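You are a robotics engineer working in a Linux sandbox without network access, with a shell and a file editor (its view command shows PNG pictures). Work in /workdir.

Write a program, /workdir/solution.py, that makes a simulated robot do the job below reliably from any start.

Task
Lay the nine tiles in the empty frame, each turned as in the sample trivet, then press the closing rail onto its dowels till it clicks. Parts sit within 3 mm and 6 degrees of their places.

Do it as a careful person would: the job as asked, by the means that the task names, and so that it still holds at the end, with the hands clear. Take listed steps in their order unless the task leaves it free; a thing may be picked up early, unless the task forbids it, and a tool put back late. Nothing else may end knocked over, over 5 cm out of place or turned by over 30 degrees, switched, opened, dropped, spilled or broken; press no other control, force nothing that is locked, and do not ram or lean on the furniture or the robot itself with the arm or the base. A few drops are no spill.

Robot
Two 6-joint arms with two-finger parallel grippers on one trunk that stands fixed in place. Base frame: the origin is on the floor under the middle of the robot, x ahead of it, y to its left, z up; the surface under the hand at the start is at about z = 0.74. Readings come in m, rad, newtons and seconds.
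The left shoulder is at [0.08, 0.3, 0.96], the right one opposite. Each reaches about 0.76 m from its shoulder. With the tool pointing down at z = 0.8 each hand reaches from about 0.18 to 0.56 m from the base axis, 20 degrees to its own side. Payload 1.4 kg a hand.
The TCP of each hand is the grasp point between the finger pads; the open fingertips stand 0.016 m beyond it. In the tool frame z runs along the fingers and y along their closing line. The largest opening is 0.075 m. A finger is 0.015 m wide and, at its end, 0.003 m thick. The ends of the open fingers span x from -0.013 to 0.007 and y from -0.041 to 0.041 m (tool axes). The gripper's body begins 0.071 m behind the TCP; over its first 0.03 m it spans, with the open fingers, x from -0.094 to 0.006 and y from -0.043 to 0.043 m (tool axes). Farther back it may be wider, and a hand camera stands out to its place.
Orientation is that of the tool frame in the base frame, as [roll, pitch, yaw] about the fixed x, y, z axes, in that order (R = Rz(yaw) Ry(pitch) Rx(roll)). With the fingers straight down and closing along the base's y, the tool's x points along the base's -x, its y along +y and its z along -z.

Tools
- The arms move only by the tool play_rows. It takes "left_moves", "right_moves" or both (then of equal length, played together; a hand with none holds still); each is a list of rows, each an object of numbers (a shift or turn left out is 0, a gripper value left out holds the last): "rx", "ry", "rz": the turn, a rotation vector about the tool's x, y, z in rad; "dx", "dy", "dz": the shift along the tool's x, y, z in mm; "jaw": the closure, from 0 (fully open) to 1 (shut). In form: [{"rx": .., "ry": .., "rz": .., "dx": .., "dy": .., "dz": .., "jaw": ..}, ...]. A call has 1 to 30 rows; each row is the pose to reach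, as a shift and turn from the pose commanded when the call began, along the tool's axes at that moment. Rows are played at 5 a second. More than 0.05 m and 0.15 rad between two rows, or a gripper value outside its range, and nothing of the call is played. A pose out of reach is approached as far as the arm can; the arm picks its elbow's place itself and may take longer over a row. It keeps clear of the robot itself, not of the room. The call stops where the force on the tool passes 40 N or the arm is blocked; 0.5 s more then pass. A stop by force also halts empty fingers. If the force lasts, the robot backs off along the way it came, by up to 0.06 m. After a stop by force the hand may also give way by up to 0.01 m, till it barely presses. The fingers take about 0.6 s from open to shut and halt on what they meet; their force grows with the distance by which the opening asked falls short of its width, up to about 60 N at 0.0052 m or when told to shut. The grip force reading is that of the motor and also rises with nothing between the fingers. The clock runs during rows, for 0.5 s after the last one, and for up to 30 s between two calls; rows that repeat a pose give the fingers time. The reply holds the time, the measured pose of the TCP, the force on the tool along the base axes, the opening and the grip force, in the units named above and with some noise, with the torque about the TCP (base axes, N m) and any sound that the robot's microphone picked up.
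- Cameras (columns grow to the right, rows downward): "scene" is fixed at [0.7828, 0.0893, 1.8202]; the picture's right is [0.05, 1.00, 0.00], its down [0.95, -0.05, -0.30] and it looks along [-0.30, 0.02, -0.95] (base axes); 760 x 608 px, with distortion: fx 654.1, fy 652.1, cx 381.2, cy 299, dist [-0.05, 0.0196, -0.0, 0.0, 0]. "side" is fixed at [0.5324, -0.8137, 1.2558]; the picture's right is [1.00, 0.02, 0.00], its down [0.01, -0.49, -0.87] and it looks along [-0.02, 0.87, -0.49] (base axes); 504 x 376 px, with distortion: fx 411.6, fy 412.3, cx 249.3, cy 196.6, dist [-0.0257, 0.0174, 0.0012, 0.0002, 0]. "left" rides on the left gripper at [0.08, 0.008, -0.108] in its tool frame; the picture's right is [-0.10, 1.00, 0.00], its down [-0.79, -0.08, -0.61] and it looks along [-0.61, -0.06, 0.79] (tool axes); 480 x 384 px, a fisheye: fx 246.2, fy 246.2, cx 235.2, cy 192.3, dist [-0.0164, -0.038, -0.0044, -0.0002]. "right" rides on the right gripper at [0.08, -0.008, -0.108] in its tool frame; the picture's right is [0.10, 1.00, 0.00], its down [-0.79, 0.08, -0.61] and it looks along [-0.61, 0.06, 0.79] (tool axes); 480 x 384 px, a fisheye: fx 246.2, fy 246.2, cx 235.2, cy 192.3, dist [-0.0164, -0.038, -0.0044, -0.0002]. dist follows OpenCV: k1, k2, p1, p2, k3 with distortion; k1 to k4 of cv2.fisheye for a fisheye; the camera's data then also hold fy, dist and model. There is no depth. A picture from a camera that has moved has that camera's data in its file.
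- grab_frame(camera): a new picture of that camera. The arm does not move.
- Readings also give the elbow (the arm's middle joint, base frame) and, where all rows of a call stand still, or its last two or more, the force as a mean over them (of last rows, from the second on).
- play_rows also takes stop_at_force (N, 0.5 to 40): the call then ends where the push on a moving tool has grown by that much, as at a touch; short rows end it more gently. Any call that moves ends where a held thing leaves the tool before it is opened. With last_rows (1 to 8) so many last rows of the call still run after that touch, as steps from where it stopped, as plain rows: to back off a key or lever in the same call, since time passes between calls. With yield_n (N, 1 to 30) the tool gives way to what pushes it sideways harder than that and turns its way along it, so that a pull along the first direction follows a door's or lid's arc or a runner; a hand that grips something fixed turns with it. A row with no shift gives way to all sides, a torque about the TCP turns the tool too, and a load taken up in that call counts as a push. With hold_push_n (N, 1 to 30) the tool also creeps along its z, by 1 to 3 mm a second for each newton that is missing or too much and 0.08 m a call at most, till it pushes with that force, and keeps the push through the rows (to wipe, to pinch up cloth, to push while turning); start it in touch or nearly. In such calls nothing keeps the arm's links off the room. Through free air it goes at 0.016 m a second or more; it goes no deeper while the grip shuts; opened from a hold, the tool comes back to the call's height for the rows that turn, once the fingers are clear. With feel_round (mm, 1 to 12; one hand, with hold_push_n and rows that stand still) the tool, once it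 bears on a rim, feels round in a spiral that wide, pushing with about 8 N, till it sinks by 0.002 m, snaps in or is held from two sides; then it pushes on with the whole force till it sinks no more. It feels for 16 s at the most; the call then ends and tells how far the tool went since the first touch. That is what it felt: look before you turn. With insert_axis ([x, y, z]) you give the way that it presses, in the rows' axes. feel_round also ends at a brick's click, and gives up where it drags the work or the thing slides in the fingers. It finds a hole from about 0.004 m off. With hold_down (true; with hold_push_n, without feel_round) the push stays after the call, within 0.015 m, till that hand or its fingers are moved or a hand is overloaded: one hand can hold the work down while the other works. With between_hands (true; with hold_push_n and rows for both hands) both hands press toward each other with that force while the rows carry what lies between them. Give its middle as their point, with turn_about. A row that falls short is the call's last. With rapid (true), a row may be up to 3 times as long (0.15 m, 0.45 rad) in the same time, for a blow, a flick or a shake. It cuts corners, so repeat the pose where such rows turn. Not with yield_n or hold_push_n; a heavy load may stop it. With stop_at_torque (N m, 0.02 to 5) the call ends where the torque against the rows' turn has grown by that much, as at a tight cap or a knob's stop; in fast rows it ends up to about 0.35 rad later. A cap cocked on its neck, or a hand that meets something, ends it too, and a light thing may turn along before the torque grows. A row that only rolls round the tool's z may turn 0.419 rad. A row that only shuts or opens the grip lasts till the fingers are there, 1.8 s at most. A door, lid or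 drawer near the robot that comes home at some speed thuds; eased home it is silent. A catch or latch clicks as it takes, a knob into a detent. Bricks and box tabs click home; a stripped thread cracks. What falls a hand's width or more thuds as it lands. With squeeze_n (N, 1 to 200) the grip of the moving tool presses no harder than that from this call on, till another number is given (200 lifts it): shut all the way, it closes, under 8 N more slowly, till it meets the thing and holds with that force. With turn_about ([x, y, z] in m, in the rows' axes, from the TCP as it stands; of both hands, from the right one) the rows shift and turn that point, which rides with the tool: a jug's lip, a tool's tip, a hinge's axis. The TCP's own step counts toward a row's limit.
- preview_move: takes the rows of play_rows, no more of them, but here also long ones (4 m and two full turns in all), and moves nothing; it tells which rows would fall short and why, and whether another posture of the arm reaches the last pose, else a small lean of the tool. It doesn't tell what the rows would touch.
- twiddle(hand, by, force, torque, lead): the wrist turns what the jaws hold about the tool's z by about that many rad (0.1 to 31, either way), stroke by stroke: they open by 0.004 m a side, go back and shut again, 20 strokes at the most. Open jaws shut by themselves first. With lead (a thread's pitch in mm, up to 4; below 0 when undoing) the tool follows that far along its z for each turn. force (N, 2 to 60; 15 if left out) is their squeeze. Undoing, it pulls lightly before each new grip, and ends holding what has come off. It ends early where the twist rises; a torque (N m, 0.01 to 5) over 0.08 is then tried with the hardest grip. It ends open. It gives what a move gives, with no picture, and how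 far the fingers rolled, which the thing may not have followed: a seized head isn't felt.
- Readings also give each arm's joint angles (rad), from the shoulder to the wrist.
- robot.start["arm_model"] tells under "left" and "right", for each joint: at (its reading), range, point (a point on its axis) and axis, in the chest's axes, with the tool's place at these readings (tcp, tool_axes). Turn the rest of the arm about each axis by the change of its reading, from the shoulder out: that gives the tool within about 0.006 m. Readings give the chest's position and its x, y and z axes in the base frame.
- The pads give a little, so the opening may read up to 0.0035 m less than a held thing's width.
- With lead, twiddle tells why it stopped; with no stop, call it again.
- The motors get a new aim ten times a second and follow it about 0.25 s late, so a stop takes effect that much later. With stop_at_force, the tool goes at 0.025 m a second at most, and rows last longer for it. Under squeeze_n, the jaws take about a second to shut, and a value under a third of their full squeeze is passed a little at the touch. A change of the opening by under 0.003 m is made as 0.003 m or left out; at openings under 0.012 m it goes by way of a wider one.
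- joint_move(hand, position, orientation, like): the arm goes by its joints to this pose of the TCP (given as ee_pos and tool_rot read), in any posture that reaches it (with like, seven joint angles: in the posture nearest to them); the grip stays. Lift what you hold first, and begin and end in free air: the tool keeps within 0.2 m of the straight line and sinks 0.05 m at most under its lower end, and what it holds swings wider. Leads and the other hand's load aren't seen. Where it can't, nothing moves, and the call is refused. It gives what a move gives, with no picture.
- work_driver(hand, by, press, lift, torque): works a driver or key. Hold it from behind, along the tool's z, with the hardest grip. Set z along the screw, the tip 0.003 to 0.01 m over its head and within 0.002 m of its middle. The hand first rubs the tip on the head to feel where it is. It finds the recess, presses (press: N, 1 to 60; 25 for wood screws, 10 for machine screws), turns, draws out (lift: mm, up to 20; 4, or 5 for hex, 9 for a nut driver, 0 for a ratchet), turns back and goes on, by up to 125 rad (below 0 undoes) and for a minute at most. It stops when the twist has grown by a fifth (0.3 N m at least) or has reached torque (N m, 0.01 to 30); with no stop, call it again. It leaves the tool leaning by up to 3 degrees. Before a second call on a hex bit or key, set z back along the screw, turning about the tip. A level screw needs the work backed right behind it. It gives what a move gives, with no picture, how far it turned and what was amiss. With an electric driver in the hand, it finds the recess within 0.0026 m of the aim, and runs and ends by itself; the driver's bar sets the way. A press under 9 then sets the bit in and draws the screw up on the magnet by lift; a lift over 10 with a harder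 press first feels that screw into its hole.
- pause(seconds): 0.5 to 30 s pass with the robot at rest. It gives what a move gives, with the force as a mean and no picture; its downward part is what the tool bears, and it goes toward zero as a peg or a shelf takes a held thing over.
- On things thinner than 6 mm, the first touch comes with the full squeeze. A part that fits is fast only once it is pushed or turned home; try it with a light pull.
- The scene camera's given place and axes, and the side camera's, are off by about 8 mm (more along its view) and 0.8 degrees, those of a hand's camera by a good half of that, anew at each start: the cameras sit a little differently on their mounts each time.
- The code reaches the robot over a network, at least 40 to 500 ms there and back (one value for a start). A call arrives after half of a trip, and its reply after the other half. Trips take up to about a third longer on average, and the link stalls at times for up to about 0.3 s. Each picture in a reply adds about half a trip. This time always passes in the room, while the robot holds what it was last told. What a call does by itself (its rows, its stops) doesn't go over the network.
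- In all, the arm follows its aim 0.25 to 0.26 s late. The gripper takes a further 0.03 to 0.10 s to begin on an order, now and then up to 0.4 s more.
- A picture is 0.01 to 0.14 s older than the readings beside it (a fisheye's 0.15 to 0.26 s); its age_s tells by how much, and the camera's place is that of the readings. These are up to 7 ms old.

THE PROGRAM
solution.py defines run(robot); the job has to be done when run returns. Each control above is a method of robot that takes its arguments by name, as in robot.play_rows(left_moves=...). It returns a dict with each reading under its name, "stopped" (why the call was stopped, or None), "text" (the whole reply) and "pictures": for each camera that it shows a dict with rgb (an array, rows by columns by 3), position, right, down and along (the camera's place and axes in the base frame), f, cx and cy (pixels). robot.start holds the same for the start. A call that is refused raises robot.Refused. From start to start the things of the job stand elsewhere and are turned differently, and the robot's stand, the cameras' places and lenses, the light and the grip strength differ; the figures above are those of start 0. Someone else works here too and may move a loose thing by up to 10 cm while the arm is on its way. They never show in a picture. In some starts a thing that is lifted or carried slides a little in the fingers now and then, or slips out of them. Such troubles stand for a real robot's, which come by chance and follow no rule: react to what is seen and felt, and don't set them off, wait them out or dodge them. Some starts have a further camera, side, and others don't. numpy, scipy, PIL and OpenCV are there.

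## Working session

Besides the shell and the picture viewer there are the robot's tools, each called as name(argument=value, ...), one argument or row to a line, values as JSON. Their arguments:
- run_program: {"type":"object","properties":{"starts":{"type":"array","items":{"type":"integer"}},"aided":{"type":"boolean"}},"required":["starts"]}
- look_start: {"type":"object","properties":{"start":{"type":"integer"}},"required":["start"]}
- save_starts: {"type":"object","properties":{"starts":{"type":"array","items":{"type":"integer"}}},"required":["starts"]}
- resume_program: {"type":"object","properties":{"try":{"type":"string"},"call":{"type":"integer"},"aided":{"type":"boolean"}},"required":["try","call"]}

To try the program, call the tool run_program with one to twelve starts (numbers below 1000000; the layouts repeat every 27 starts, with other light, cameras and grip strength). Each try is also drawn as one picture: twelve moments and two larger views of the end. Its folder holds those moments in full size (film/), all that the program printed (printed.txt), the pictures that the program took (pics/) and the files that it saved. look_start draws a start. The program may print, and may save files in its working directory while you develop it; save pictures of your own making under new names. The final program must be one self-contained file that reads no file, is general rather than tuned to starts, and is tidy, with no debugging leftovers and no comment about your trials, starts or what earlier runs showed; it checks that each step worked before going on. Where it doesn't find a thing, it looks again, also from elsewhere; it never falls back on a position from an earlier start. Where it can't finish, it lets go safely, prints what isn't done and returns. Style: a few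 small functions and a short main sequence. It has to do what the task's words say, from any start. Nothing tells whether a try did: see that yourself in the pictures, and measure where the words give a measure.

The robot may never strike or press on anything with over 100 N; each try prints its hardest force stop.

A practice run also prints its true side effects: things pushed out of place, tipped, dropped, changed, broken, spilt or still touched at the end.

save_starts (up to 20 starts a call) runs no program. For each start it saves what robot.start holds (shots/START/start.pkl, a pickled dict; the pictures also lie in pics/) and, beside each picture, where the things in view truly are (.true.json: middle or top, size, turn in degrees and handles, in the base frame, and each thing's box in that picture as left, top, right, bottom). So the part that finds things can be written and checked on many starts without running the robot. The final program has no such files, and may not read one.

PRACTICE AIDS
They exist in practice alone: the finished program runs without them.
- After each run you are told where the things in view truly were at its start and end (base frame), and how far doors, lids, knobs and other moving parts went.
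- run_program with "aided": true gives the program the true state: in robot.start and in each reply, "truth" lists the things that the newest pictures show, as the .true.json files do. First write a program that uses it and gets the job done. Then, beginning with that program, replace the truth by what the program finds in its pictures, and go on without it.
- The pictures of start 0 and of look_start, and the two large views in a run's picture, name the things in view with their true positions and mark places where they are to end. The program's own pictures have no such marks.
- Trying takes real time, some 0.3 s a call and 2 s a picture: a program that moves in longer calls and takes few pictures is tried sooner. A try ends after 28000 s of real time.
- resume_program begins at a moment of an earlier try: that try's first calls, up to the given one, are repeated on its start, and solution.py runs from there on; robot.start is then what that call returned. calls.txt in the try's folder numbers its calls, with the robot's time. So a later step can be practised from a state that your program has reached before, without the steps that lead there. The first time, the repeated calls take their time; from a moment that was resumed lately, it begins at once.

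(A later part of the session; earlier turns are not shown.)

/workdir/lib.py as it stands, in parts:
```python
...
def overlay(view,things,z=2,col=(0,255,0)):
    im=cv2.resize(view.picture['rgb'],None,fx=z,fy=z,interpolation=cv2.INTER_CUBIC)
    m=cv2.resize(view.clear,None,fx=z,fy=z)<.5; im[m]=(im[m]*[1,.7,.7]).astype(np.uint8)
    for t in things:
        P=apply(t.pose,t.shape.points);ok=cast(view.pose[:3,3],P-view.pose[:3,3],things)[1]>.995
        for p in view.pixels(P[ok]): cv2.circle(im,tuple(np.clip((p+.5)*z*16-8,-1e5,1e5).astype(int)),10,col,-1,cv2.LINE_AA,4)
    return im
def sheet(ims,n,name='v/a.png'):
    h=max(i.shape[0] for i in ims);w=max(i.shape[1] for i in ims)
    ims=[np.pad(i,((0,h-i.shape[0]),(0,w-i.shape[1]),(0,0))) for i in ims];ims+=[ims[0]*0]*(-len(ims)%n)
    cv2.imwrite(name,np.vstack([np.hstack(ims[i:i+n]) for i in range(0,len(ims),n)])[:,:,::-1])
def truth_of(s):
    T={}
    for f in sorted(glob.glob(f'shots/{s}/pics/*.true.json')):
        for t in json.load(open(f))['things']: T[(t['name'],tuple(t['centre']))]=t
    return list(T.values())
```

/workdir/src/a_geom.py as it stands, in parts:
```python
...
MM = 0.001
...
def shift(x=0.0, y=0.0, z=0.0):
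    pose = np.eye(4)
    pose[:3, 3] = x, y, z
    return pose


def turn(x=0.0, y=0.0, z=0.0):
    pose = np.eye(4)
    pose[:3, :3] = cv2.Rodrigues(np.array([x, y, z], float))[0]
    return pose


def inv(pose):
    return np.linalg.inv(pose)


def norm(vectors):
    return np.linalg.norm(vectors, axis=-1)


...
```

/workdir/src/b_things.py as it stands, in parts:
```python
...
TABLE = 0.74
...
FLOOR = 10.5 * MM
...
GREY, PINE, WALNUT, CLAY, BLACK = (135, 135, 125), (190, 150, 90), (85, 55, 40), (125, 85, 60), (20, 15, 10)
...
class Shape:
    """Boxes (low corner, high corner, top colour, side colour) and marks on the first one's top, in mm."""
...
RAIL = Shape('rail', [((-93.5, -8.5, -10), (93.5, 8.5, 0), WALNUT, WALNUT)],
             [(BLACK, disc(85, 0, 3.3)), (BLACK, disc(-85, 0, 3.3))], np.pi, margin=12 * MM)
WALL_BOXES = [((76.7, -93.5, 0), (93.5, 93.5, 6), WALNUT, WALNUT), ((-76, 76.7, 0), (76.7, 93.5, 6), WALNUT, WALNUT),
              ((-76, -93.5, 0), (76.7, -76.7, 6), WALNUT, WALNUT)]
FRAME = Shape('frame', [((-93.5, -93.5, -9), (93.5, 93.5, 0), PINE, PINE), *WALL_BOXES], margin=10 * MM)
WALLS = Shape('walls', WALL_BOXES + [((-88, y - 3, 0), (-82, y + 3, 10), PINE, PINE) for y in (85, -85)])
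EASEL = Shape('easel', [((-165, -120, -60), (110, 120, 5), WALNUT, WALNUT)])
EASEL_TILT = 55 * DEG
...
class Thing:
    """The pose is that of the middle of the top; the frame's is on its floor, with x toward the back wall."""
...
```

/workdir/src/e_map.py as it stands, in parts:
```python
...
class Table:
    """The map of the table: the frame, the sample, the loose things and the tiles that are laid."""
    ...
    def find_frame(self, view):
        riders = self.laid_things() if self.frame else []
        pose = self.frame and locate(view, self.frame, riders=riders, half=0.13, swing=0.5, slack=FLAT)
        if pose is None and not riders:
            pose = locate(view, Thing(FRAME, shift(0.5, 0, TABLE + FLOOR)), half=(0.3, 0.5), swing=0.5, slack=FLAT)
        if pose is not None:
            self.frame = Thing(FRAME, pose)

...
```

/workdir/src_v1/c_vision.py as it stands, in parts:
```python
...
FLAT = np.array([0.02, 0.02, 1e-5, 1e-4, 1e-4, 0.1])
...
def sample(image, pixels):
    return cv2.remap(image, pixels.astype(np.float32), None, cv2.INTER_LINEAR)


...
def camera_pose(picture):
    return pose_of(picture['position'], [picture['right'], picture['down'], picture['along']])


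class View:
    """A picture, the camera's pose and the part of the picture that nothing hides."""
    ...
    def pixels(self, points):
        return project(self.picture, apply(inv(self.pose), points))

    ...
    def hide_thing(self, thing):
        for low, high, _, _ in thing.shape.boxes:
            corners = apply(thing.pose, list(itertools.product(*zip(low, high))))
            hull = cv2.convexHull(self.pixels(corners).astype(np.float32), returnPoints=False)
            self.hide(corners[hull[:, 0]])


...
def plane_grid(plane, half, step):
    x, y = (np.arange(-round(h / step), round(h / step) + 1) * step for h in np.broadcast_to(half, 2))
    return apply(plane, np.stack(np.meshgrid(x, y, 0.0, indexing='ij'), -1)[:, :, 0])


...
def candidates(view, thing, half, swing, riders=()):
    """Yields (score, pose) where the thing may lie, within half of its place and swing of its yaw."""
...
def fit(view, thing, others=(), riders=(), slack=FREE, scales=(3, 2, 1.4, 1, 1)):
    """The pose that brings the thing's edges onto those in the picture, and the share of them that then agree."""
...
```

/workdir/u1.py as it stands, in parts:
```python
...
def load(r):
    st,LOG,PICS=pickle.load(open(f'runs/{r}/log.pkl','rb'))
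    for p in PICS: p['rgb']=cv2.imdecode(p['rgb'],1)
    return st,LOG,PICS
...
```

```bash
cd /workdir; for f in lib.py u1.py u3.py t8.py t9.py; do echo "#### $f"; cat $f; done; ls runs; nproc
```

```text
#### lib.py
import pickle,glob,json,time,sys
for _f in sorted(glob.glob('/workdir/src/[a-y]_*.py')): exec(compile(open(_f).read(),_f,'exec'))
np.set_printoptions(precision=1,suppress=True,linewidth=200)
def overlay(view,things,z=2,col=(0,255,0)):
    im=cv2.resize(view.picture['rgb'],None,fx=z,fy=z,interpolation=cv2.INTER_CUBIC)
    m=cv2.resize(view.clear,None,fx=z,fy=z)<.5; im[m]=(im[m]*[1,.7,.7]).astype(np.uint8)
    for t in things:
        P=apply(t.pose,t.shape.points);ok=cast(view.pose[:3,3],P-view.pose[:3,3],things)[1]>.995
        for p in view.pixels(P[ok]): cv2.circle(im,tuple(np.clip((p+.5)*z*16-8,-1e5,1e5).astype(int)),10,col,-1,cv2.LINE_AA,4)
    return im
def sheet(ims,n,name='v/a.png'):
    h=max(i.shape[0] for i in ims);w=max(i.shape[1] for i in ims)
    ims=[np.pad(i,((0,h-i.shape[0]),(0,w-i.shape[1]),(0,0))) for i in ims];ims+=[ims[0]*0]*(-len(ims)%n)
    cv2.imwrite(name,np.vstack([np.hstack(ims[i:i+n]) for i in range(0,len(ims),n)])[:,:,::-1])
def truth_of(s):
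    T={}
    for f in sorted(glob.glob(f'shots/{s}/pics/*.true.json')):
        for t in json.load(open(f))['things']: T[(t['name'],tuple(t['centre']))]=t
    return list(T.values())
#### u1.py
exec(open('lib.py').read())
def load(r):
    st,LOG,PICS=pickle.load(open(f'runs/{r}/log.pkl','rb'))
    for p in PICS: p['rgb']=cv2.imdecode(p['rgb'],1)
    return st,LOG,PICS
SH={s.name:s for s in TILES+[RAIL,FRAME]}
def un(l): return [Thing(SH[n],p) for n,p in l]
def view_of(e,PICS):
    v=View(PICS[e[1]],e[2].copy());v.clear=np.unpackbits(e[3])[:v.clear.size].reshape(v.clear.shape).astype(np.float32);return v
def six(T): return '[%.1f %.1f %.1f | %.1f %.1f %.1f]'%tuple(twist(T)/[MM,MM,MM,DEG,DEG,DEG])
def flat(T): return '(%.1f %.1f %.1f y%.1f t%.1f)'%(*T[:3,3]/MM,yaw_of(T)/DEG,tilt_of(T)/DEG)
#### u3.py
exec(open('u1.py').read())
def setup(s):
    st=pickle.load(open(f'shots/{s}/start.pkl','rb'));T=truth_of(s)
    class R: start=st
    arms=[Arm(R,h) for h in('right','left')];tb=Table()
    for t in T:
        for sh in TILES+[RAIL]:
            if sh.name in t['name']: tb.loose.append(Thing(sh,shift(*t['centre'][:2],.7505)@turn(z=t['yaw']*DEG)))
    try: fx,fy,tb.pattern=pickle.load(open(f'shots/{s}/fp.pkl','rb'));tb.pattern={c:(SH[n],k) for c,(n,k) in tb.pattern.items()}
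    except FileNotFoundError:
        c=st['pictures']['scene'];v=View(c,camera_pose(c));tb.find_frame(v)
        p,tb.pattern=read_sample(v,shift(.25,0,.12)@tb.frame.pose@turn(y=-EASEL_TILT))
        f=tb.frame.pose;fx=.48 if f[0,3]<.512 else .53;fy=round(f[1,3]/.05)*.05
        for t in T:
            if 'frame' in t['name']: fx,fy=t['centre'][:2]
        pickle.dump((fx,fy,{c:(x.name,k) for c,(x,k) in tb.pattern.items()}),open(f'shots/{s}/fp.pkl','wb'))
    tb.frame=Thing(FRAME,shift(fx,fy,.7505));tb.easel=Thing(EASEL,shift(fx+.28,fy,.872)@turn(y=-EASEL_TILT))
    return st,arms,tb
if __name__=='__main__':
  for s in range(27):
    st,arms,tb=setup(s);out=[]
    for x in tb.loose:
        if not holds_at(tb,arms,x,x.pose):
            a=min(arms,key=lambda a:norm(x.pose[:2,3]-a.base[:2]));d=x.pose[:2,3]-a.base[:2]
            out.append('%s(%.0f,%.0f) r%.0f off%.0f'%(x.shape.name[0],*x.pose[:2,3]/MM,norm(d)/MM,wrap(yaw_of(x.pose)-np.arctan2(d[1],d[0]),QUARTER if x.shape is not RAIL else np.pi)/DEG))
    print(s,len(tb.loose),tb.frame.pose[:2,3]*1e3,out,flush=True)
#### t8.py
exec(open('lib.py').read())
ims=[]
for s in range(27):
    st=pickle.load(open(f'shots/{s}/start.pkl','rb'));c=st['pictures']['scene'];v=View(c,camera_pose(c));T=truth_of(s)
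    t=time.time();tb=Table();tb.find_frame(v)
    p,tb.pattern=read_sample(v,shift(.25,0,.12)@tb.frame.pose@turn(y=-EASEL_TILT));tb.easel=Thing(EASEL,p)
    tb.find_loose(v)
    bad=[th.shape.name for th in tb.loose if not [t for t in T if th.shape.name in t['name'] and norm(np.array(t['centre'][:2])-th.pose[:2,3])<.045]]
    print(s,''.join(a.name[0]+str(b) for a,b in tb.pattern.values()),(p[:3,3]-[0,tb.frame.pose[1,3],0])*1e3,[tb.missing(x) for x in TILES+[RAIL]],bad,'%.1f'%(time.time()-t),flush=True)
    if s in (0,12,20,23): ims.append(overlay(v,tb.things(),1))
sheet(ims,2)
#### t9.py
exec(open('u3.py').read().split("if __name__")[0])
for s in map(int,sys.argv[1:]) if sys.argv[1:] else range(27):
    st,arms,tb=setup(s)
    out=[];t0=time.time()
    for i in range(45):
        step=next_step(tb,arms)
        if not isinstance(step,Step):
            out.append('STUCK '+str([(x.shape.name[0],(x.pose[:2,3]*1e3).round()) for x in tb.loose])+str(tb.open_cells()));break
        k=step.skill.__name__
        out.append(step.arm.name[0]+dict(lay_tile='*',set_rail='=',put_down='',drag='D',push_home='p',spread_row='s',press_rail='P')[k]+'%.0f'%((180-tilt_of(step.grip)/DEG)/10))
        if k=='press_rail': break
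        if k in('lay_tile','set_rail'):
            step.thing.pose=tb.frame.pose@shift(5*MM*(k=='lay_tile'))@step.goal;tb.adopt(step.thing,step.cell)
        elif k=='push_home': step.thing.pose[0,3]=ROW_STOPS[step.cell[0]]
        elif k=='spread_row':
            for c in(1,-1): tb.laid[step.cell[0],c].pose[1,3]=c*.0515
        else:
            if k=='drag': out.append(str((step.thing.pose[:2,3]/MM).round())+str((step.goal[:2,3]/MM).round()))
            step.thing.pose=step.goal
    print(s,len(out),' '.join(out),'%.0fs'%(time.time()-t0),flush=True)
003_start1
004_start0
005_start0
006_start0
006_start6
006_start9
007_start13
007_start24
007_start6
008_start6
009_start0
009_start13
010_start0
011_start0
012_start0
012_start13
013_start0
013_start1
013_start2
014_start1
014_start2
015_start0
015_start1
015_start14
015_start19
015_start2
015_start21
015_start5
015_start9
2
```

```bash
cd /workdir; cat runs/015_start5/printed.txt | cut -c1-190 | head -150
```

```text
layout 5 rail
    9     p0 frame ag 0.35 [-0.5 -89.9 -0.0 | -0.0 -0.0 0.2]
   16 mount [1.6 2.7 0.7] 0.64
   16     p2 frame ag 0.89 [29.7 -20.4 -14.5 | -0.6 3.1 -3.4]
   19     p3 frame ag 0.93 [0.0 -3.9 -0.0 | -0.3 0.3 0.0]
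   25 bias [-39.7   3.5   0.2] [ 0.9 -0.6  0.1 -2.4 -0.3 -2.3]
   31 mount [-9.9  0.9  5.7] 0.79
   31     p5 frame ag 0.65 [31.5 -7.3 -1.2 | -0.9 1.5 1.9]
   36     p6 frame ag 0.82 [3.2 3.3 -1.4 | 0.7 -0.3 0.3]
   42 bias [-30.5   9.9  -1. ] [ 0.6 -0.2  0.2 -0.4  0.7 -1.8]
   42     p7 frame ag 0.35 [-0.0 -0.1 -0.0 | -0.0 -0.0 0.0]
   42 MAP frame (499.5 -90.0 750.5 y0.2 t0.0) missing [0, 0, 0, 0] call 18
   42 STEP set_rail right rail (355.4 -365.3 750.0 y73.8 t0.0) lean 0 -> None (-85.0 0.0 10.0 y90.0 t0.0)
   51     p8 rail ag 0.59 [-0.3 5.9 1.9 | -0.7 1.3 -0.2]
   53     p9 rail ag 0.73 [-1.2 -0.4 -0.4 | 0.8 0.1 -0.2]
   55    gap asked 41.0 got 41.0 F 0.0
   60     p10 rail ag 0.74 [-1.6 -0.0 -1.4 | 0.8 -0.9 0.1]
   60    grip (1.5 -0.0 -4.1 y83.4 t178.8) gap 16.3 F 25.8
   64     p11 rail ag 0.61 [0.0 0.0 0.1 | -0.2 0.1 0.0]
   64    grip (1.5 -0.0 -4.2 y74.5 t179.1) gap 16.3 F 26.0
   64     p11 frame ag 0.87 [-2.2 5.6 -1.5 | 2.0 0.5 0.5]
   64    held vs goal [ 1.7 -4.7 35.5 -2.2 -0.4 -0.5]
   73     p12 rail ag 0.74 [-0.2 0.0 -0.2 | 0.5 -0.2 -0.1]
   73    grip (1.7 -0.1 -4.1 y99.2 t178.6) gap 16.3 F 25.8
   73     p12 frame ag 0.85 [0.5 -0.5 0.4 | 0.2 -0.0 -0.3]
   73    held vs goal [ 0.1 -0.2 11.1  0.1  0.1  0.3]
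   74     p13 rail ag 0.74 [0.0 -0.0 -0.0 | 0.1 -0.0 -0.1]
   74    grip (1.7 -0.1 -4.0 y104.8 t178.5) gap 16.3 F 25.9
   74     p13 frame ag 0.83 [0.6 -0.2 0.0 | 0.3 0.1 0.2]
   74    held vs goal [-0.4  0.5 12.  -0.1 -0.  -0.3]
   79     p14 rail ag 0.73 [0.2 0.0 1.4 | -0.5 1.9 0.1]
   79    grip (1.6 -0.0 -5.4 y-77.9 t178.8) gap 16.3 F 26.1
   79     p14 frame ag 0.83 [-0.6 -0.1 -0.3 | -0.3 0.0 -0.1]
   79    held vs goal [ 0.2 -0.5  7.2 -2.  -0.4  0.4]
   81     p15 rail ag 0.71 [-0.1 0.1 -0.9 | -0.6 -0.7 -0.1]
   81    grip (1.6 -0.1 -4.6 y-56.3 t179.7) gap 16.3 F 26.3
   81     p15 frame ag 0.83 [-1.1 1.3 0.1 | 0.1 0.2 0.2]
   81    held vs goal [-0.  -0.3  9.8 -1.5 -0.8  0.2]
   88     p16 rail ag 0.76 [-0.1 -0.0 0.3 | -0.4 0.2 -0.0]
   88    grip (1.7 -0.0 -4.9 y66.8 t179.5) gap 16.3 F 26.4
   88     p16 frame ag 0.85 [0.5 -1.2 0.4 | -0.1 -0.4 -0.4]
   88    held vs goal [ 0.3  1.2 12.3 -0.3 -0.7  0.3]
   96     p17 rail ag 0.75 [0.0 -0.0 -0.3 | 0.1 0.1 -0.1]
   96    grip (1.7 -0.0 -4.6 y42.2 t179.4) gap 16.3 F 25.4
   96     p17 frame ag 0.82 [-0.0 -0.2 0.1 | -0.1 0.0 -0.1]
   96    held vs goal [ 0.3  0.5 10.9 -0.4 -0.7  0.2]
  103     p18 rail ag 0.71 [0.0 -0.0 0.4 | 0.1 0.3 0.1]
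  103    grip (1.7 0.0 -5.0 y7.3 t179.1) gap 16.3 F 25.8
  103     p18 frame ag 0.86 [-0.0 0.4 -0.7 | 0.1 0.1 0.3]
  103    held vs goal [ 0.3  0.1 11.7 -1.  -0.7 -0.3]
  105     p19 rail ag 0.79 [-0.1 -0.1 0.7 | 0.1 0.8 0.0]
  105    grip (1.8 0.1 -5.6 y-4.9 t178.4) gap 16.3 F 25.5
  105     p19 frame ag 0.79 [-0.2 -0.4 -0.3 | 0.0 -0.1 -0.3]
  105    held vs goal [ 0.9 -1.2  7.1 -1.   0.2  0.5]
  106     p20 rail ag 0.74 [0.0 0.1 -0.7 | -0.0 -0.5 -0.0]
  106    grip (1.8 0.1 -5.0 y-2.2 t178.8) gap 16.3 F 25.8
  106     p20 frame ag 0.83 [-1.4 0.7 0.7 | 0.1 0.3 0.0]
  106    held vs goal [ 0.3  0.2 11.6 -0.2 -0.1  0.2]
  109     p21 rail ag 0.67 [-0.7 0.3 -2.4 | -0.2 -2.0 -0.2]
  109    grip (2.4 -0.2 -2.7 y-25.6 t179.1) gap 16.3 F 25.3
  109     p21 frame ag 0.86 [-1.0 -0.1 -0.6 | -0.4 -0.3 -0.5]
  109    held vs goal [ 1.1 -1.5  4.   2.6  0.1  0.4]
  111     p22 rail ag 0.67 [0.8 -0.2 1.9 | 0.2 1.7 0.2]
  111    grip (1.7 -0.0 -4.6 y-3.8 t179.2) gap 16.3 F 25.9
  111     p22 frame ag 0.85 [-0.9 1.2 1.2 | -0.1 -0.1 -0.3]
  111    held vs goal [-0.7 -2.5 12.9  0.3  0.4 -0.2]
  115     p23 rail ag 0.74 [0.1 -0.0 0.3 | 0.3 0.3 0.0]
  115    grip (1.7 0.0 -4.9 y-37.2 t178.8) gap 16.3 F 26.5
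  115     p23 frame ag 0.83 [0.8 0.1 -0.5 | 0.2 -0.0 0.1]
  115    held vs goal [-1.   0.5 13.6 -0.   0.3 -0.1]
  121     p24 rail ag 0.69 [-0.1 0.1 -0.1 | -0.3 0.7 -0.2]
  121    grip (1.9 -0.1 -4.7 y-5.1 t178.2) gap 16.0 F 29.6
  121     p24 frame ag 0.84 [-0.1 -0.0 -0.7 | -0.0 0.2 0.2]
  121    held vs goal [-0.6  0.1 10.4 -0.9 -0.2 -0.5]
  122     p25 rail ag 0.69 [-0.0 0.0 -0.2 | -0.2 -0.1 -0.0]
  122    grip (1.9 -0.1 -4.6 y5.2 t178.3) gap 16.0 F 30.0
  122     p25 frame ag 0.84 [1.0 -0.9 0.2 | 0.4 0.4 0.3]
  122    held vs goal [-1.8  0.9 10.5 -1.2 -0.6 -0.6]
  130     p26 rail ag 0.74 [-0.1 0.0 -0.2 | -0.1 0.5 -0.1]
  130    grip (2.1 -0.1 -4.4 y11.0 t177.8) gap 16.0 F 30.0
  130     p26 frame ag 0.89 [-0.3 -0.7 0.6 | -0.5 -0.4 -0.4]
  130    held vs goal [ 0.2  0.3 11.5 -0.2 -0.2  0.5]
  137     p27 rail ag 0.67 [0.0 -0.0 0.3 | -0.2 0.2 0.1]
  137    grip (2.0 -0.0 -4.7 y21.1 t177.5) gap 16.0 F 30.4
  137     p27 frame ag 0.87 [0.0 0.2 0.0 | 0.2 -0.0 -0.2]
  137    held vs goal [-1.3 -1.7 12.9 -0.9 -0.   0.3]
  140     p28 rail ag 0.72 [0.0 -0.0 -0.0 | 0.1 0.0 -0.0]
  140    grip (2.0 -0.0 -4.6 y14.7 t177.5) gap 16.0 F 30.1
  140     p28 frame ag 0.85 [0.1 -1.1 -0.3 | -0.0 0.0 -0.1]
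  140    held vs goal [ 0.6  0.8 12.1 -0.3 -0.4  0.1]
  145     p29 rail ag 0.78 [0.1 -0.1 0.9 | -0.2 -0.3 0.1]
  145    grip (1.9 0.1 -5.5 y25.7 t177.8) gap 16.0 F 29.8
  145     p29 frame ag 0.86 [-0.5 1.2 -0.1 | -0.1 -0.1 0.0]
  145    held vs goal [ 1.5 -0.7  7.9  0.3 -0.2  0.2]
  147     p30 rail ag 0.77 [-0.1 0.0 -0.3 | -0.5 -0.3 -0.0]
  147    grip (2.0 0.1 -5.2 y56.4 t177.9) gap 16.0 F 30.5
  147     p30 frame ag 0.85 [-1.4 1.7 0.6 | 0.2 0.2 0.1]
  147    held vs goal [ 1.3 -0.6 12.3  0.6 -0.9  0.1]
  154     p31 rail ag 0.73 [-0.0 0.0 -0.2 | -0.3 -0.1 0.0]
  154    grip (2.0 0.1 -5.0 y73.9 t177.8) gap 16.0 F 30.2
  154     p31 frame ag 0.85 [0.0 -0.3 -0.2 | -0.2 -0.2 -0.2]
  154    held vs goal [ 1.1 -0.1 13.3  1.  -0.8  0.3]
  161     p32 rail ag 0.63 [0.1 0.0 -0.0 | -0.4 -0.0 -0.0]
  161    grip (1.9 0.1 -5.0 y87.8 t177.5) gap 16.0 F 30.4
  161     p32 frame ag 0.86 [0.5 -0.3 -0.2 | 0.1 0.0 0.1]
  161    held vs goal [-0.3  0.2 13.7  1.  -1.  -0.2]
  167     p33 rail ag 0.58 [-0.0 0.1 -0.2 | -0.1 0.4 -0.0]
  167    grip (2.0 0.1 -4.8 y78.7 t177.2) gap 16.0 F 30.6
  167     p33 frame ag 0.85 [0.4 -0.5 -0.5 | 0.0 0.1 -0.1]
  167    held vs goal [-0.1  0.4 10.6 -0.8  0.3 -0. ]
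  168     p34 rail ag 0.63 [-0.0 0.0 0.1 | -0.3 0.1 0.0]
  168    grip (2.0 0.1 -4.8 y85.1 t176.9) gap 16.0 F 31.0
  168     p34 frame ag 0.82 [1.0 -0.6 0.7 | 0.2 -0.0 -0.1]
  168    held vs goal [-0.1  0.4 10.8 -0.8 -0.1 -0. ]
  176     p35 rail ag 0.62 [0.1 -0.0 0.1 | -0.7 0.5 0.0]
  176    grip (2.0 0.2 -4.9 y89.2 t176.1) gap 16.0 F 30.1
  176     p35 frame ag 0.79 [-0.8 -0.0 0.2 | -0.5 -0.2 -0.2]
  176    held vs goal [ 0.7  0.3 10.9 -0.7 -0.5 -0.1]
  183     p36 rail ag 0.65 [-0.0 -0.0 -0.2 | 0.2 -0.0 -0.0]
  183    grip (2.0 0.1 -4.8 y84.8 t176.3) gap 16.0 F 29.8
  183     p36 frame ag 0.83 [0.0 0.7 -0.1 | 0.3 0.1 0.1]
  183    held vs goal [ 0.9  0.9 11.1 -0.5 -0.5 -0.3]
  190     p37 rail ag 0.63 [0.0 -0.0 0.2 | 0.8 0.3 0.0]
  190    grip (2.0 0.1 -5.0 y58.2 t176.5) gap 16.0 F 29.7
  190     p37 frame ag 0.82 [0.8 -1.1 -0.5 | -0.0 0.0 -0.0]
  190    held vs goal [ 0.4  1.5 11.6 -0.4  0.3 -0.1]
  198     p38 rail ag 0.62 [-0.0 -0.0 0.0 | 0.1 0.1 -0.0]
  198    grip (2.0 0.1 -5.0 y54.5 t176.5) gap 16.0 F 30.2
  198     p38 frame ag 0.84 [-1.0 0.3 0.4 | -0.2 0.1 0.1]
  198    held vs goal [-0.1  0.4 11.9 -0.7  0.5 -0.1]
  203     p39 rail ag 0.78 [0.0 0.1 0.1 | 0.1 0.7 0.0]
  203    grip (2.1 0.1 -5.1 y43.1 t175.9) gap 16.0 F 30.1
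  203     p39 frame ag 0.84 [0.1 -0.4 -0.8 | -0.3 -0.2 -0.2]
  203    held vs goal [ 2.3  1.8 11.1 -0.4 -0.1  0.2]
  205     p40 rail ag 0.61 [-0.0 -0.1 0.0 | -0.5 -0.1 -0.1]
  205    grip (2.1 0.2 -5.1 y56.5 t175.7) gap 16.0 F 29.8
  205     p40 frame ag 0.84 [-0.3 -0.7 0.7 | 0.1 0.1 0.0]
  205    held vs goal [-0.2  0.2 10.9 -0.7 -0.5 -0. ]
  212     p41 rail ag 0.65 [-0.0 -0.0 0.1 | -0.1 0.3 -0.1]
  212    grip (2.1 0.2 -5.2 y55.1 t175.5) gap 16.0 F 30.1
  212     p41 frame ag 0.86 [0.8 0.8 0.5 | 0.1 -0.1 -0.1]
  212    held vs goal [ 0.5 -0.6 10.8 -0.9 -0.7 -0.1]
  220     p42 rail ag 0.62 [-0.0 0.1 -0.0 | -0.3 -0.0 0.1]
  220    grip (2.1 0.1 -5.2 y61.2 t175.3) gap 16.0 F 30.2
  220     p42 frame ag 0.83 [0.3 1.0 0.8 | 0.4 -0.0 0.2]
  220    held vs goal [-0.3  0.  11.1 -0.9 -1.   0.1]
  227     p43 rail ag 0.63 [0.0 0.0 0.0 | -0.6 0.2 0.0]
  227    grip (2.1 0.1 -5.3 y70.8 t174.8) gap 16.0 F 30.4
  227     p43 frame ag 0.86 [-0.9 -1.1 -1.1 | -0.5 -0.1 -0.2]
  227    held vs goal [ 1.2  0.8 12.1  0.2 -1.2  0.3]
```

```bash
cd /workdir; cat > t10.py <<'E'
exec(open('u1.py').read())
ims=[]
for s in range(27):
    st=pickle.load(open(f'shots/{s}/start.pkl','rb'));c=st['pictures']['scene'];v=View(c,camera_pose(c))
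    tb=Table();tb.find_frame(v);p=tb.frame.pose
    r=[fit(v,Thing(FRAME,p@shift(x*MM)),slack=FLAT,scales=(1.5,1,1)) for x in (8,4,0,-4,-8,-12)]
    print(s,' '.join('%5.1f/%.2f'%((inv(p)@q)[0,3]/MM,a) for q,a in r))
    if s in (0,5,9,2):
        q=max(r,key=lambda x:x[1])[0]
        im=overlay(v,[Thing(FRAME,q)],4);u,w=(v.pixels(q[:3,3])*4).astype(int);ims.append(im[w-300:w+300,u-300:u+300])
sheet(ims,2)
E
timeout 500 python3 t10.py
```

```text
0   0.0/0.46   0.0/0.46   0.0/0.46   0.0/0.46   0.0/0.47  -0.0/0.40
1   0.0/0.61   0.0/0.61  -0.0/0.61  -0.0/0.61  -0.0/0.61  -0.0/0.61
2   0.0/0.42   0.0/0.42  -0.0/0.42   0.0/0.43  -8.8/0.31  -8.8/0.31
3   0.0/0.44   0.0/0.44  -0.0/0.44   0.0/0.44  -0.0/0.44   0.0/0.44
4   0.4/0.49   0.4/0.49  -5.3/0.56  -5.3/0.55  -5.3/0.55  -5.3/0.55
5  -0.0/0.38  -0.0/0.38  -0.0/0.38  -0.0/0.38  -0.0/0.38  -0.0/0.41
6  -0.0/0.43   0.0/0.43  -0.0/0.43  -0.0/0.43  -0.0/0.43  -5.9/0.30
7  -0.0/0.44  -0.0/0.44  -0.0/0.44  -0.0/0.44  -9.1/0.39  -9.1/0.39
8   0.0/0.40   0.0/0.40   0.0/0.40   0.0/0.40  -8.9/0.39  -8.9/0.38
9  -0.0/0.53   0.0/0.53  -0.0/0.53  -0.0/0.53  -9.5/0.52  -9.5/0.53
10   0.0/0.52  -0.0/0.52  -0.0/0.52  -0.0/0.52  -0.0/0.52  -0.0/0.52
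11  -0.0/0.46  -0.0/0.46  -0.0/0.45  -0.0/0.45  -0.0/0.46  -0.0/0.46
12  -0.0/0.61   0.0/0.61   0.0/0.61  -8.4/0.60  -8.4/0.61  -8.4/0.61
13   0.0/0.49   0.0/0.49   0.0/0.49  -0.0/0.49  -0.0/0.49  -0.0/0.49
14   0.0/0.90   0.0/0.90  -0.0/0.90  -0.0/0.90  -0.0/0.90  -0.0/0.90
15   0.0/0.75  -0.0/0.75  -0.0/0.75  -0.0/0.75  -0.0/0.74  -0.0/0.75
16   0.0/0.57   0.0/0.56   0.0/0.56   0.0/0.56   0.0/0.56  -8.3/0.47
17   0.0/0.59   0.0/0.58   0.0/0.59   0.0/0.58  -0.0/0.58  -8.7/0.51
18   0.0/0.42   0.0/0.42  -0.0/0.42   0.0/0.42  -0.0/0.42  -9.0/0.34
19   0.0/0.53   0.0/0.53   0.0/0.54  -0.0/0.53  -0.0/0.54  -8.9/0.43
20   0.0/0.51  -0.0/0.51  -0.0/0.51   0.0/0.51   0.0/0.52  -8.6/0.41
21   0.0/0.49   0.0/0.49   0.0/0.50  -0.0/0.49  -0.0/0.50  -9.3/0.42
22   0.0/0.44   0.0/0.44  -0.0/0.44  -0.0/0.44  -7.3/0.29  -7.3/0.29
23   0.0/0.44   0.0/0.44  -0.0/0.44   0.0/0.44  -0.0/0.44   0.0/0.44
24  -0.0/0.53  -0.0/0.53  -0.0/0.53  -0.0/0.53  -0.0/0.53  -0.0/0.53
25   0.0/0.39   0.0/0.39   0.0/0.39   0.0/0.39  -0.0/0.39  -7.7/0.26
26   0.0/0.56   0.0/0.56   0.0/0.56   0.0/0.56   0.0/0.56   0.0/0.56
```

View /workdir/v/a.png

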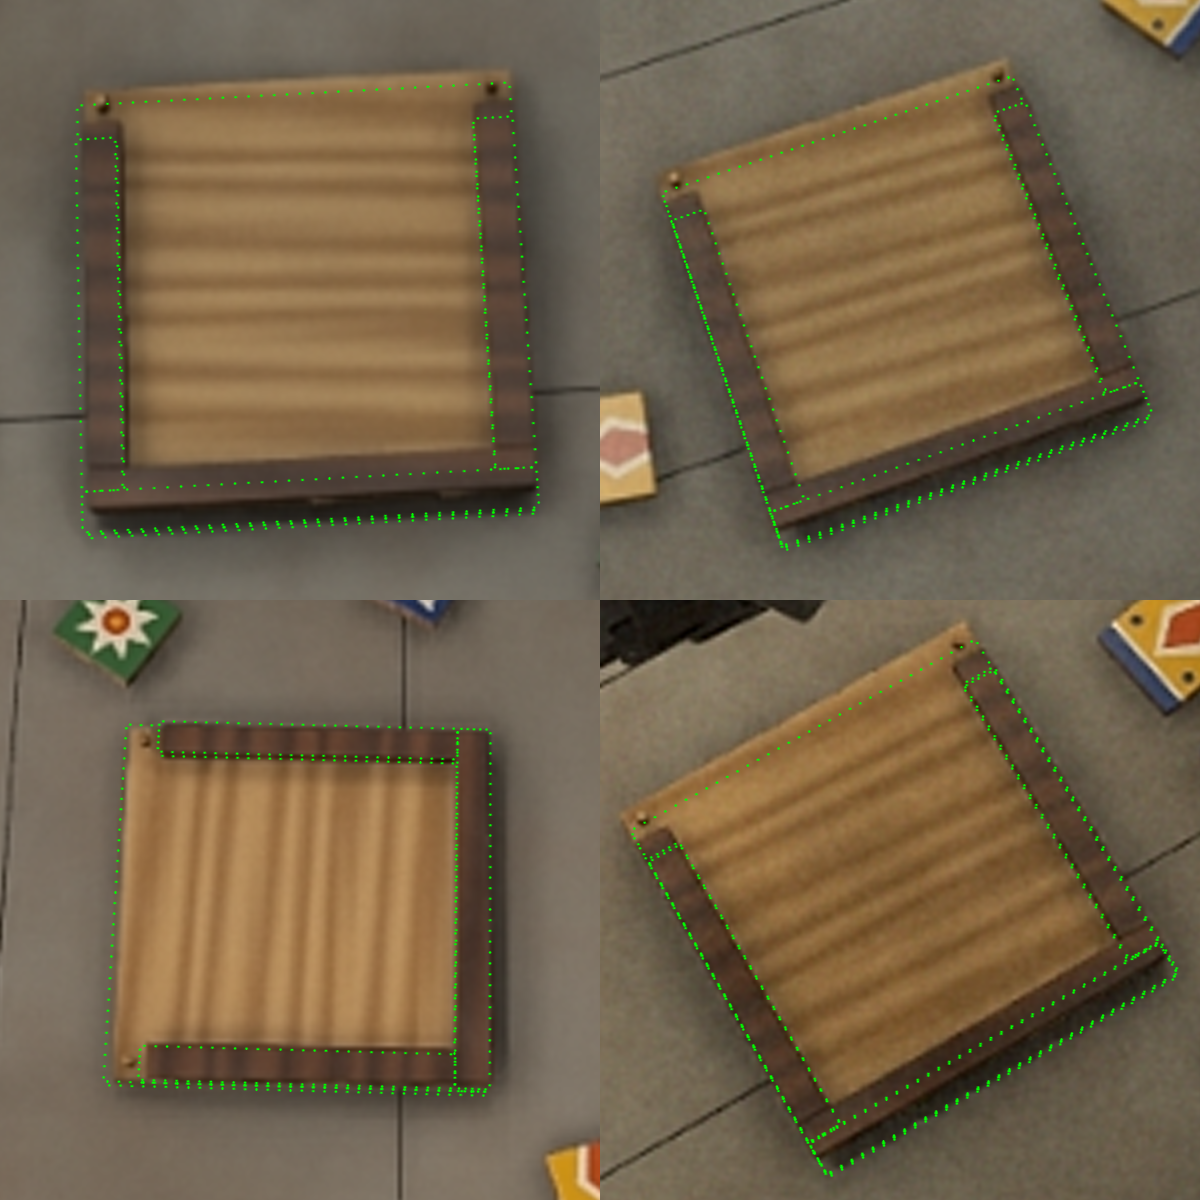

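```bash
cd /workdir; cat > t10.py <<'E'
exec(open('u1.py').read())
import copy
F2=copy.copy(FRAME);keep=~((FRAME.points[:,0]>.093)&(abs(FRAME.along[:,0])<1e-9));F2.points,F2.along=FRAME.points[keep],FRAME.along[keep]
F3=Shape('frame',[((-93.5,-93.5,-9),(93.5,93.5,0),PINE,PINE),*WALL_BOXES,((93,-93.5,-9),(93.6,93.5,6),WALNUT,WALNUT)],margin=10*MM)
F4=Shape('frame',[((-93.5,-93.5,-9),(93.5,93.5,0),PINE,PINE),*WALL_BOXES],margin=2*MM)
F4.points,F4.along=F2.points,F2.along
ims=[]
for s in range(27):
    st=pickle.load(open(f'shots/{s}/start.pkl','rb'));c=st['pictures']['scene'];v=View(c,camera_pose(c))
    out=[];ref=None
    for F in (FRAME,F2,F3,F4):
        cs=list(itertools.islice(candidates(v,Thing(F,shift(0.5, 0, TABLE + FLOOR)),(0.3, 0.5),.5),2))
        sc,p=cs[0];q,a=fit(v,Thing(F,p),slack=FLAT)
        if ref is None: ref=q
        out.append('%.2f(%.2f) %5.1f>%5.1f %.2f |'%(sc,cs[1][0] if len(cs)>1 else 0,(inv(ref)@p)[0,3]/MM,(inv(ref)@q)[0,3]/MM,a))
    print(s,*out)
    if s in (0,5,8,2):
        im=overlay(v,[Thing(FRAME,q)],3);u,w=(v.pixels(q[:3,3])*3).astype(int);ims.append(im[w-220:w+220,u-220:u+220])
sheet(ims,4)
E
timeout 550 python3 t10.py
```

```text
0 0.82(0.00)  -2.9>  0.0 0.39 | 0.82(0.00)  -2.9> -9.0 0.26 | 0.82(0.00)  -2.9> -1.5 0.37 | 0.86(0.44) -10.9> -9.0 0.25 |
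1 0.87(0.00)   1.5>  0.0 0.61 | 0.87(0.00)   1.5> -0.0 0.65 | 0.87(0.00)   1.5>  0.1 0.56 | 0.90(0.47)   1.5> -0.0 0.65 |
2 0.81(0.00)  -3.8>  0.0 0.42 | 0.81(0.00)  -3.8> -8.8 0.43 | 0.81(0.00)  -3.8> -1.5 0.40 | 0.87(0.43) -11.8> -8.8 0.44 |
3 0.82(0.00)  -5.3>  0.0 0.44 | 0.82(0.00)  -5.3> -7.9 0.44 | 0.82(0.00)  -5.3> -0.5 0.48 | 0.88(0.46)  -9.3> -7.9 0.44 |
4 0.74(0.47)  -0.6>  0.0 0.49 | 0.74(0.47)  -0.6> -5.4 0.66 | 0.74(0.47)  -0.6>  1.3 0.52 | 0.77(0.56)  -0.6> -5.4 0.66 |
5 0.85(0.41)   4.5>  0.0 0.38 | 0.85(0.41)   4.5> -0.0 0.41 | 0.85(0.41)   4.5>  8.4 0.41 | 0.88(0.48)   0.5> -0.0 0.41 |
6 0.78(0.00)  -2.1>  0.0 0.43 | 0.78(0.00)  -2.1> -8.2 0.37 | 0.78(0.00)  -2.1> -1.5 0.40 | 0.82(0.45) -10.1> -8.2 0.38 |
7 0.82(0.00)  -4.4> -0.0 0.44 | 0.82(0.00)  -4.4> -9.1 0.50 | 0.82(0.00)  -4.4> -1.2 0.42 | 0.88(0.49)  -8.4> -9.1 0.50 |
8 0.79(0.41)  -6.8> -0.0 0.40 | 0.79(0.41)  -6.8> -9.0 0.49 | 0.79(0.41)  -6.8> -0.5 0.48 | 0.87(0.47) -10.8> -9.0 0.50 |
9 0.79(0.42)  -8.3>  0.0 0.53 | 0.79(0.42)  -8.3> -9.6 0.68 | 0.79(0.42)  -8.3> -0.8 0.55 | 0.84(0.48) -12.3> -9.6 0.67 |
10 0.84(0.00)   2.8>  0.0 0.52 | 0.84(0.00)   2.8> -0.0 0.57 | 0.84(0.00)   2.8>  7.4 0.45 | 0.89(0.45)  -1.2> -0.0 0.57 |
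11 0.85(0.00)   1.9>  0.0 0.45 | 0.85(0.00)   1.9> -0.0 0.50 | 0.85(0.00)   1.9>  4.1 0.43 | 0.89(0.48)  -2.1> -0.0 0.50 |
12 0.83(0.40)  -4.1>  0.0 0.61 | 0.83(0.40)  -4.1> -8.4 0.81 | 0.83(0.40)  -4.1> -0.9 0.62 | 0.88(0.48)  -8.1> -8.4 0.81 |
13 0.82(0.00)  -4.4>  0.0 0.49 | 0.82(0.00)  -4.4> -8.1 0.39 | 0.82(0.00)  -4.4> -0.0 0.58 | 0.86(0.43)  -8.4> -8.1 0.39 |
14 0.87(0.41)   2.2>  0.0 0.90 | 0.87(0.41)   2.2> -0.6 0.90 | 0.87(0.41)   2.2>  0.5 0.88 | 0.90(0.51)   2.2> -0.6 0.90 |
15 0.85(0.40)   3.0>  0.0 0.75 | 0.85(0.40)   3.0> -0.0 0.83 | 0.85(0.40)   3.0>  0.0 0.64 | 0.89(0.48)  -1.0> -0.0 0.83 |
16 0.83(0.00)  -4.4> -0.0 0.56 | 0.83(0.00)  -4.4> -8.8 0.66 | 0.83(0.00)  -4.4> -0.9 0.59 | 0.89(0.46)  -8.4> -8.8 0.66 |
17 0.84(0.00)  -7.0>  0.0 0.59 | 0.84(0.00)  -7.0> -8.8 0.77 | 0.84(0.00)  -7.0> -0.0 0.62 | 0.89(0.44) -11.0> -8.8 0.77 |
18 0.80(0.00)  -7.4> -0.0 0.43 | 0.80(0.00)  -7.4> -9.2 0.48 | 0.80(0.00)  -7.4> -0.6 0.58 | 0.88(0.44) -11.4> -9.2 0.68 |
19 0.83(0.00)  -4.6> -0.0 0.54 | 0.83(0.00)  -4.6> -9.0 0.65 | 0.83(0.00)  -4.6> -0.1 0.54 | 0.88(0.45)  -8.6> -9.0 0.66 |
20 0.80(0.40)  -0.4> -0.0 0.51 | 0.80(0.40)  -0.4> -8.6 0.60 | 0.80(0.40)  -0.4> -1.2 0.49 | 0.87(0.47)  -8.4> -8.6 0.60 |
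21 0.81(0.00)  -9.0>  0.0 0.50 | 0.81(0.00)  -9.0> -9.4 0.57 | 0.81(0.00)  -9.0> -0.7 0.55 | 0.88(0.48) -13.0> -9.4 0.58 |
22 0.78(0.40)  -0.1>  0.0 0.44 | 0.78(0.40)  -0.1> -7.4 0.42 | 0.78(0.41)  -0.1> -0.9 0.40 | 0.83(0.52)  -8.1> -7.4 0.42 |
23 0.77(0.00)  -0.7>  0.0 0.44 | 0.77(0.00)  -0.7>-11.1 0.42 | 0.77(0.00)  -0.7> -1.5 0.39 | 0.82(0.43) -12.7>-11.3 0.31 |
24 0.83(0.00)  -5.6>  0.0 0.53 | 0.83(0.00)  -5.6> -8.1 0.51 | 0.83(0.00)  -5.6> -0.3 0.55 | 0.89(0.44)  -9.6> -8.1 0.48 |
25 0.79(0.00)  -2.7>  0.0 0.39 | 0.79(0.00)  -2.7> -8.0 0.39 | 0.79(0.00)  -2.7> -1.0 0.35 | 0.84(0.51) -10.6> -8.0 0.39 |
26 0.79(0.00)  -5.4>  0.0 0.56 | 0.79(0.00)  -5.4> -8.8 0.63 | 0.79(0.00)  -5.4> -0.8 0.59 | 0.86(0.44)  -9.4> -8.8 0.63 |
```

```bash
cd /workdir; sed -i 's/\*WALL_BOXES\], margin=10 \* MM)/*WALL_BOXES], margin=2 * MM)/' src/b_things.py; cat > t11.py <<'E'
exec(open('u1.py').read())
ims=[]
def show(tag,c,true):
    v=View(c,camera_pose(c));tb=Table();tb.find_frame(v);v.hide_thing(tb.frame)
    v.hide_thing(Thing(EASEL,shift(.28,0,.12)@tb.frame.pose@turn(y=-EASEL_TILT)))
    out=[]
    for score,pose in itertools.islice(candidates(v,Thing(RAIL,shift(.5,0,.75)),(0.34,0.66),np.pi),8):
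        pose,ag=fit(v,Thing(RAIL,pose),slack=FLAT,scales=(1.5,1))
        strip = plane_grid(pose, (0.07, 0.02), 0.005)
        light, red, _ = np.median(sample(v.image, v.pixels(strip)), axis=0).T
        r = red / (light + 10)
        ok=norm(pose[:2,3]-true)<.05
        if ok or score>.55: out.append('%s%.2f/%.2f/%.3f/L%.2f'%('*' if ok else '',score,ag,r[4]-max(r[0],r[-1]),light[4]/min(light[0],light[-1])))
    print(tag,*out,flush=True)
    return v
for s in range(27):
    st=pickle.load(open(f'shots/{s}/start.pkl','rb'));T=truth_of(s)
    true=[t['centre'][:2] for t in T if 'rail' in t['name']][0]
    show(s,st['pictures']['scene'],true)
    if s==9:
        st,LOG,PICS=load('015_start9')
        for p in PICS:
            if p['model']!='fisheye': v=show('  run p%d'%p['n'] if 'n' in p else 'run',p,true)
        ims.append(v.picture['rgb'])
sheet(ims,1)
E
timeout 550 python3 t11.py
```

```text
0 *0.71/0.50/0.090/L0.90 0.69/0.24/-0.086/L0.76 0.64/0.00/-0.118/L1.93 0.61/0.23/-0.039/Lnan 0.61/0.28/-0.034/Lnan 0.58/0.02/-0.108/L1.12
1 0.73/0.00/-0.169/L1.13 *0.73/0.89/0.161/L0.83 0.67/0.59/-0.089/L0.68 0.66/0.58/0.001/L0.67 0.59/0.47/-0.004/L0.70 0.59/0.42/-0.008/L0.71 0.57/0.37/-0.009/L0.72
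2 0.62/0.24/-0.097/L0.99 0.61/0.00/-0.081/L1.20 0.56/0.00/-0.120/L1.20
3 *0.72/0.89/0.088/L0.97 0.72/0.00/-0.104/L0.92 0.67/0.00/-0.085/L1.34
4 0.67/0.15/-0.119/L1.14 *0.60/0.47/0.096/L0.85 0.59/0.33/-0.026/Lnan 0.58/0.00/-0.111/L1.43
5 0.80/0.00/-0.025/L0.47 0.69/0.59/-0.125/L1.01 *0.67/0.35/0.150/L0.74
6 0.70/0.14/-0.095/L1.13 0.59/0.07/-0.083/L2.92 *0.54/0.31/0.079/L0.88
7 *0.74/0.50/0.044/L0.30 0.71/0.46/-0.093/L0.73 0.60/0.40/-0.068/L1.04
8 *0.67/0.62/0.072/L1.01 0.67/0.16/-0.105/L1.10 0.62/0.00/-0.077/L1.21
9 0.63/0.14/-0.165/L1.43 *0.58/0.46/0.101/L0.86
  run p0 0.65/0.12/-0.139/L1.18 *0.47/0.36/0.086/L0.88
  run p7 0.64/0.15/-0.102/L1.10 *0.47/0.36/0.081/L0.90
  run p20 0.65/0.15/-0.105/L1.10 *0.47/0.38/0.086/L0.89
  run p31 0.64/0.20/-0.102/L1.13 *0.47/0.39/0.087/L0.91
10 0.75/0.00/-0.036/L0.44 0.72/0.76/-0.085/L0.65 *0.66/0.79/0.114/L0.91
11 *0.81/0.73/0.143/L0.67 0.76/0.95/-0.059/L0.57 0.70/0.00/-0.099/L0.76
12 0.66/0.28/-0.017/L0.65 0.62/0.38/-0.163/L1.70 *0.57/0.91/0.094/L0.94 0.57/0.34/-0.131/L0.63 0.56/0.00/-0.093/L1.32 0.56/0.43/0.098/L0.95
13 0.60/0.00/-0.073/L1.31 0.59/0.29/-0.081/L0.96 *0.58/0.39/0.078/L0.90 0.57/0.26/-0.001/L0.46
14 *0.77/0.78/0.170/L0.64 0.68/0.00/-0.160/L1.14
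15 *0.81/0.99/0.134/L0.73 0.71/0.00/-0.112/L1.06 0.67/0.00/-0.113/L1.01
16 0.70/0.43/-0.118/L0.96 0.67/0.49/-0.117/L1.12 0.66/0.00/-0.101/L1.41 *0.59/0.47/0.070/L0.77
17 *0.80/0.95/0.159/L0.67 0.60/0.00/-0.113/L1.28 0.59/0.27/-0.110/L0.91 0.58/0.00/-0.096/L1.39
18 *0.75/0.71/0.101/L0.94 0.68/0.38/-0.113/L0.94 0.58/0.33/-0.036/Lnan 0.58/0.17/-0.133/L1.44 0.57/0.38/0.130/Linf
19 *0.72/0.61/0.115/L0.87 0.69/0.53/-0.095/L0.75 0.57/0.00/-0.102/L1.57
20 *0.74/0.21/0.086/L0.80 0.69/0.25/-0.109/L1.08 0.57/0.00/-0.072/L1.16
21 *0.77/0.97/0.163/L0.72 0.63/0.30/0.000/Lnan 0.56/0.00/-0.071/L0.85
22 0.67/0.16/-0.054/L0.70 *0.62/0.25/0.111/L0.79
23 0.70/0.33/-0.096/L0.98 *0.65/0.40/0.090/L0.97 *0.59/0.19/0.058/L0.96 0.58/0.09/-0.067/L0.93 0.56/0.39/-0.140/L1.46
24 *0.75/0.59/0.115/L0.84 0.71/0.65/-0.086/L0.76 0.63/0.00/-0.100/L1.45
25 *0.66/0.46/0.094/L0.93 0.62/0.06/-0.122/L0.99
26 0.67/0.00/-0.088/L1.33 0.64/0.48/-0.110/L1.17 0.61/0.00/-0.124/L1.18/workdir/t11.py:13: RuntimeWarning: invalid value encountered in scalar divide
  if ok or score>.55: out.append('%s%.2f/%.2f/%.3f/L%.2f'%('*' if ok else '',score,ag,r[4]-max(r[0],r[-1]),light[4]/min(light[0],light[-1])))
/workdir/t11.py:13: RuntimeWarning: divide by zero encountered in scalar divide
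  if ok or score>.55: out.append('%s%.2f/%.2f/%.3f/L%.2f'%('*' if ok else '',score,ag,r[4]-max(r[0],r[-1]),light[4]/min(light[0],light[-1])))
```

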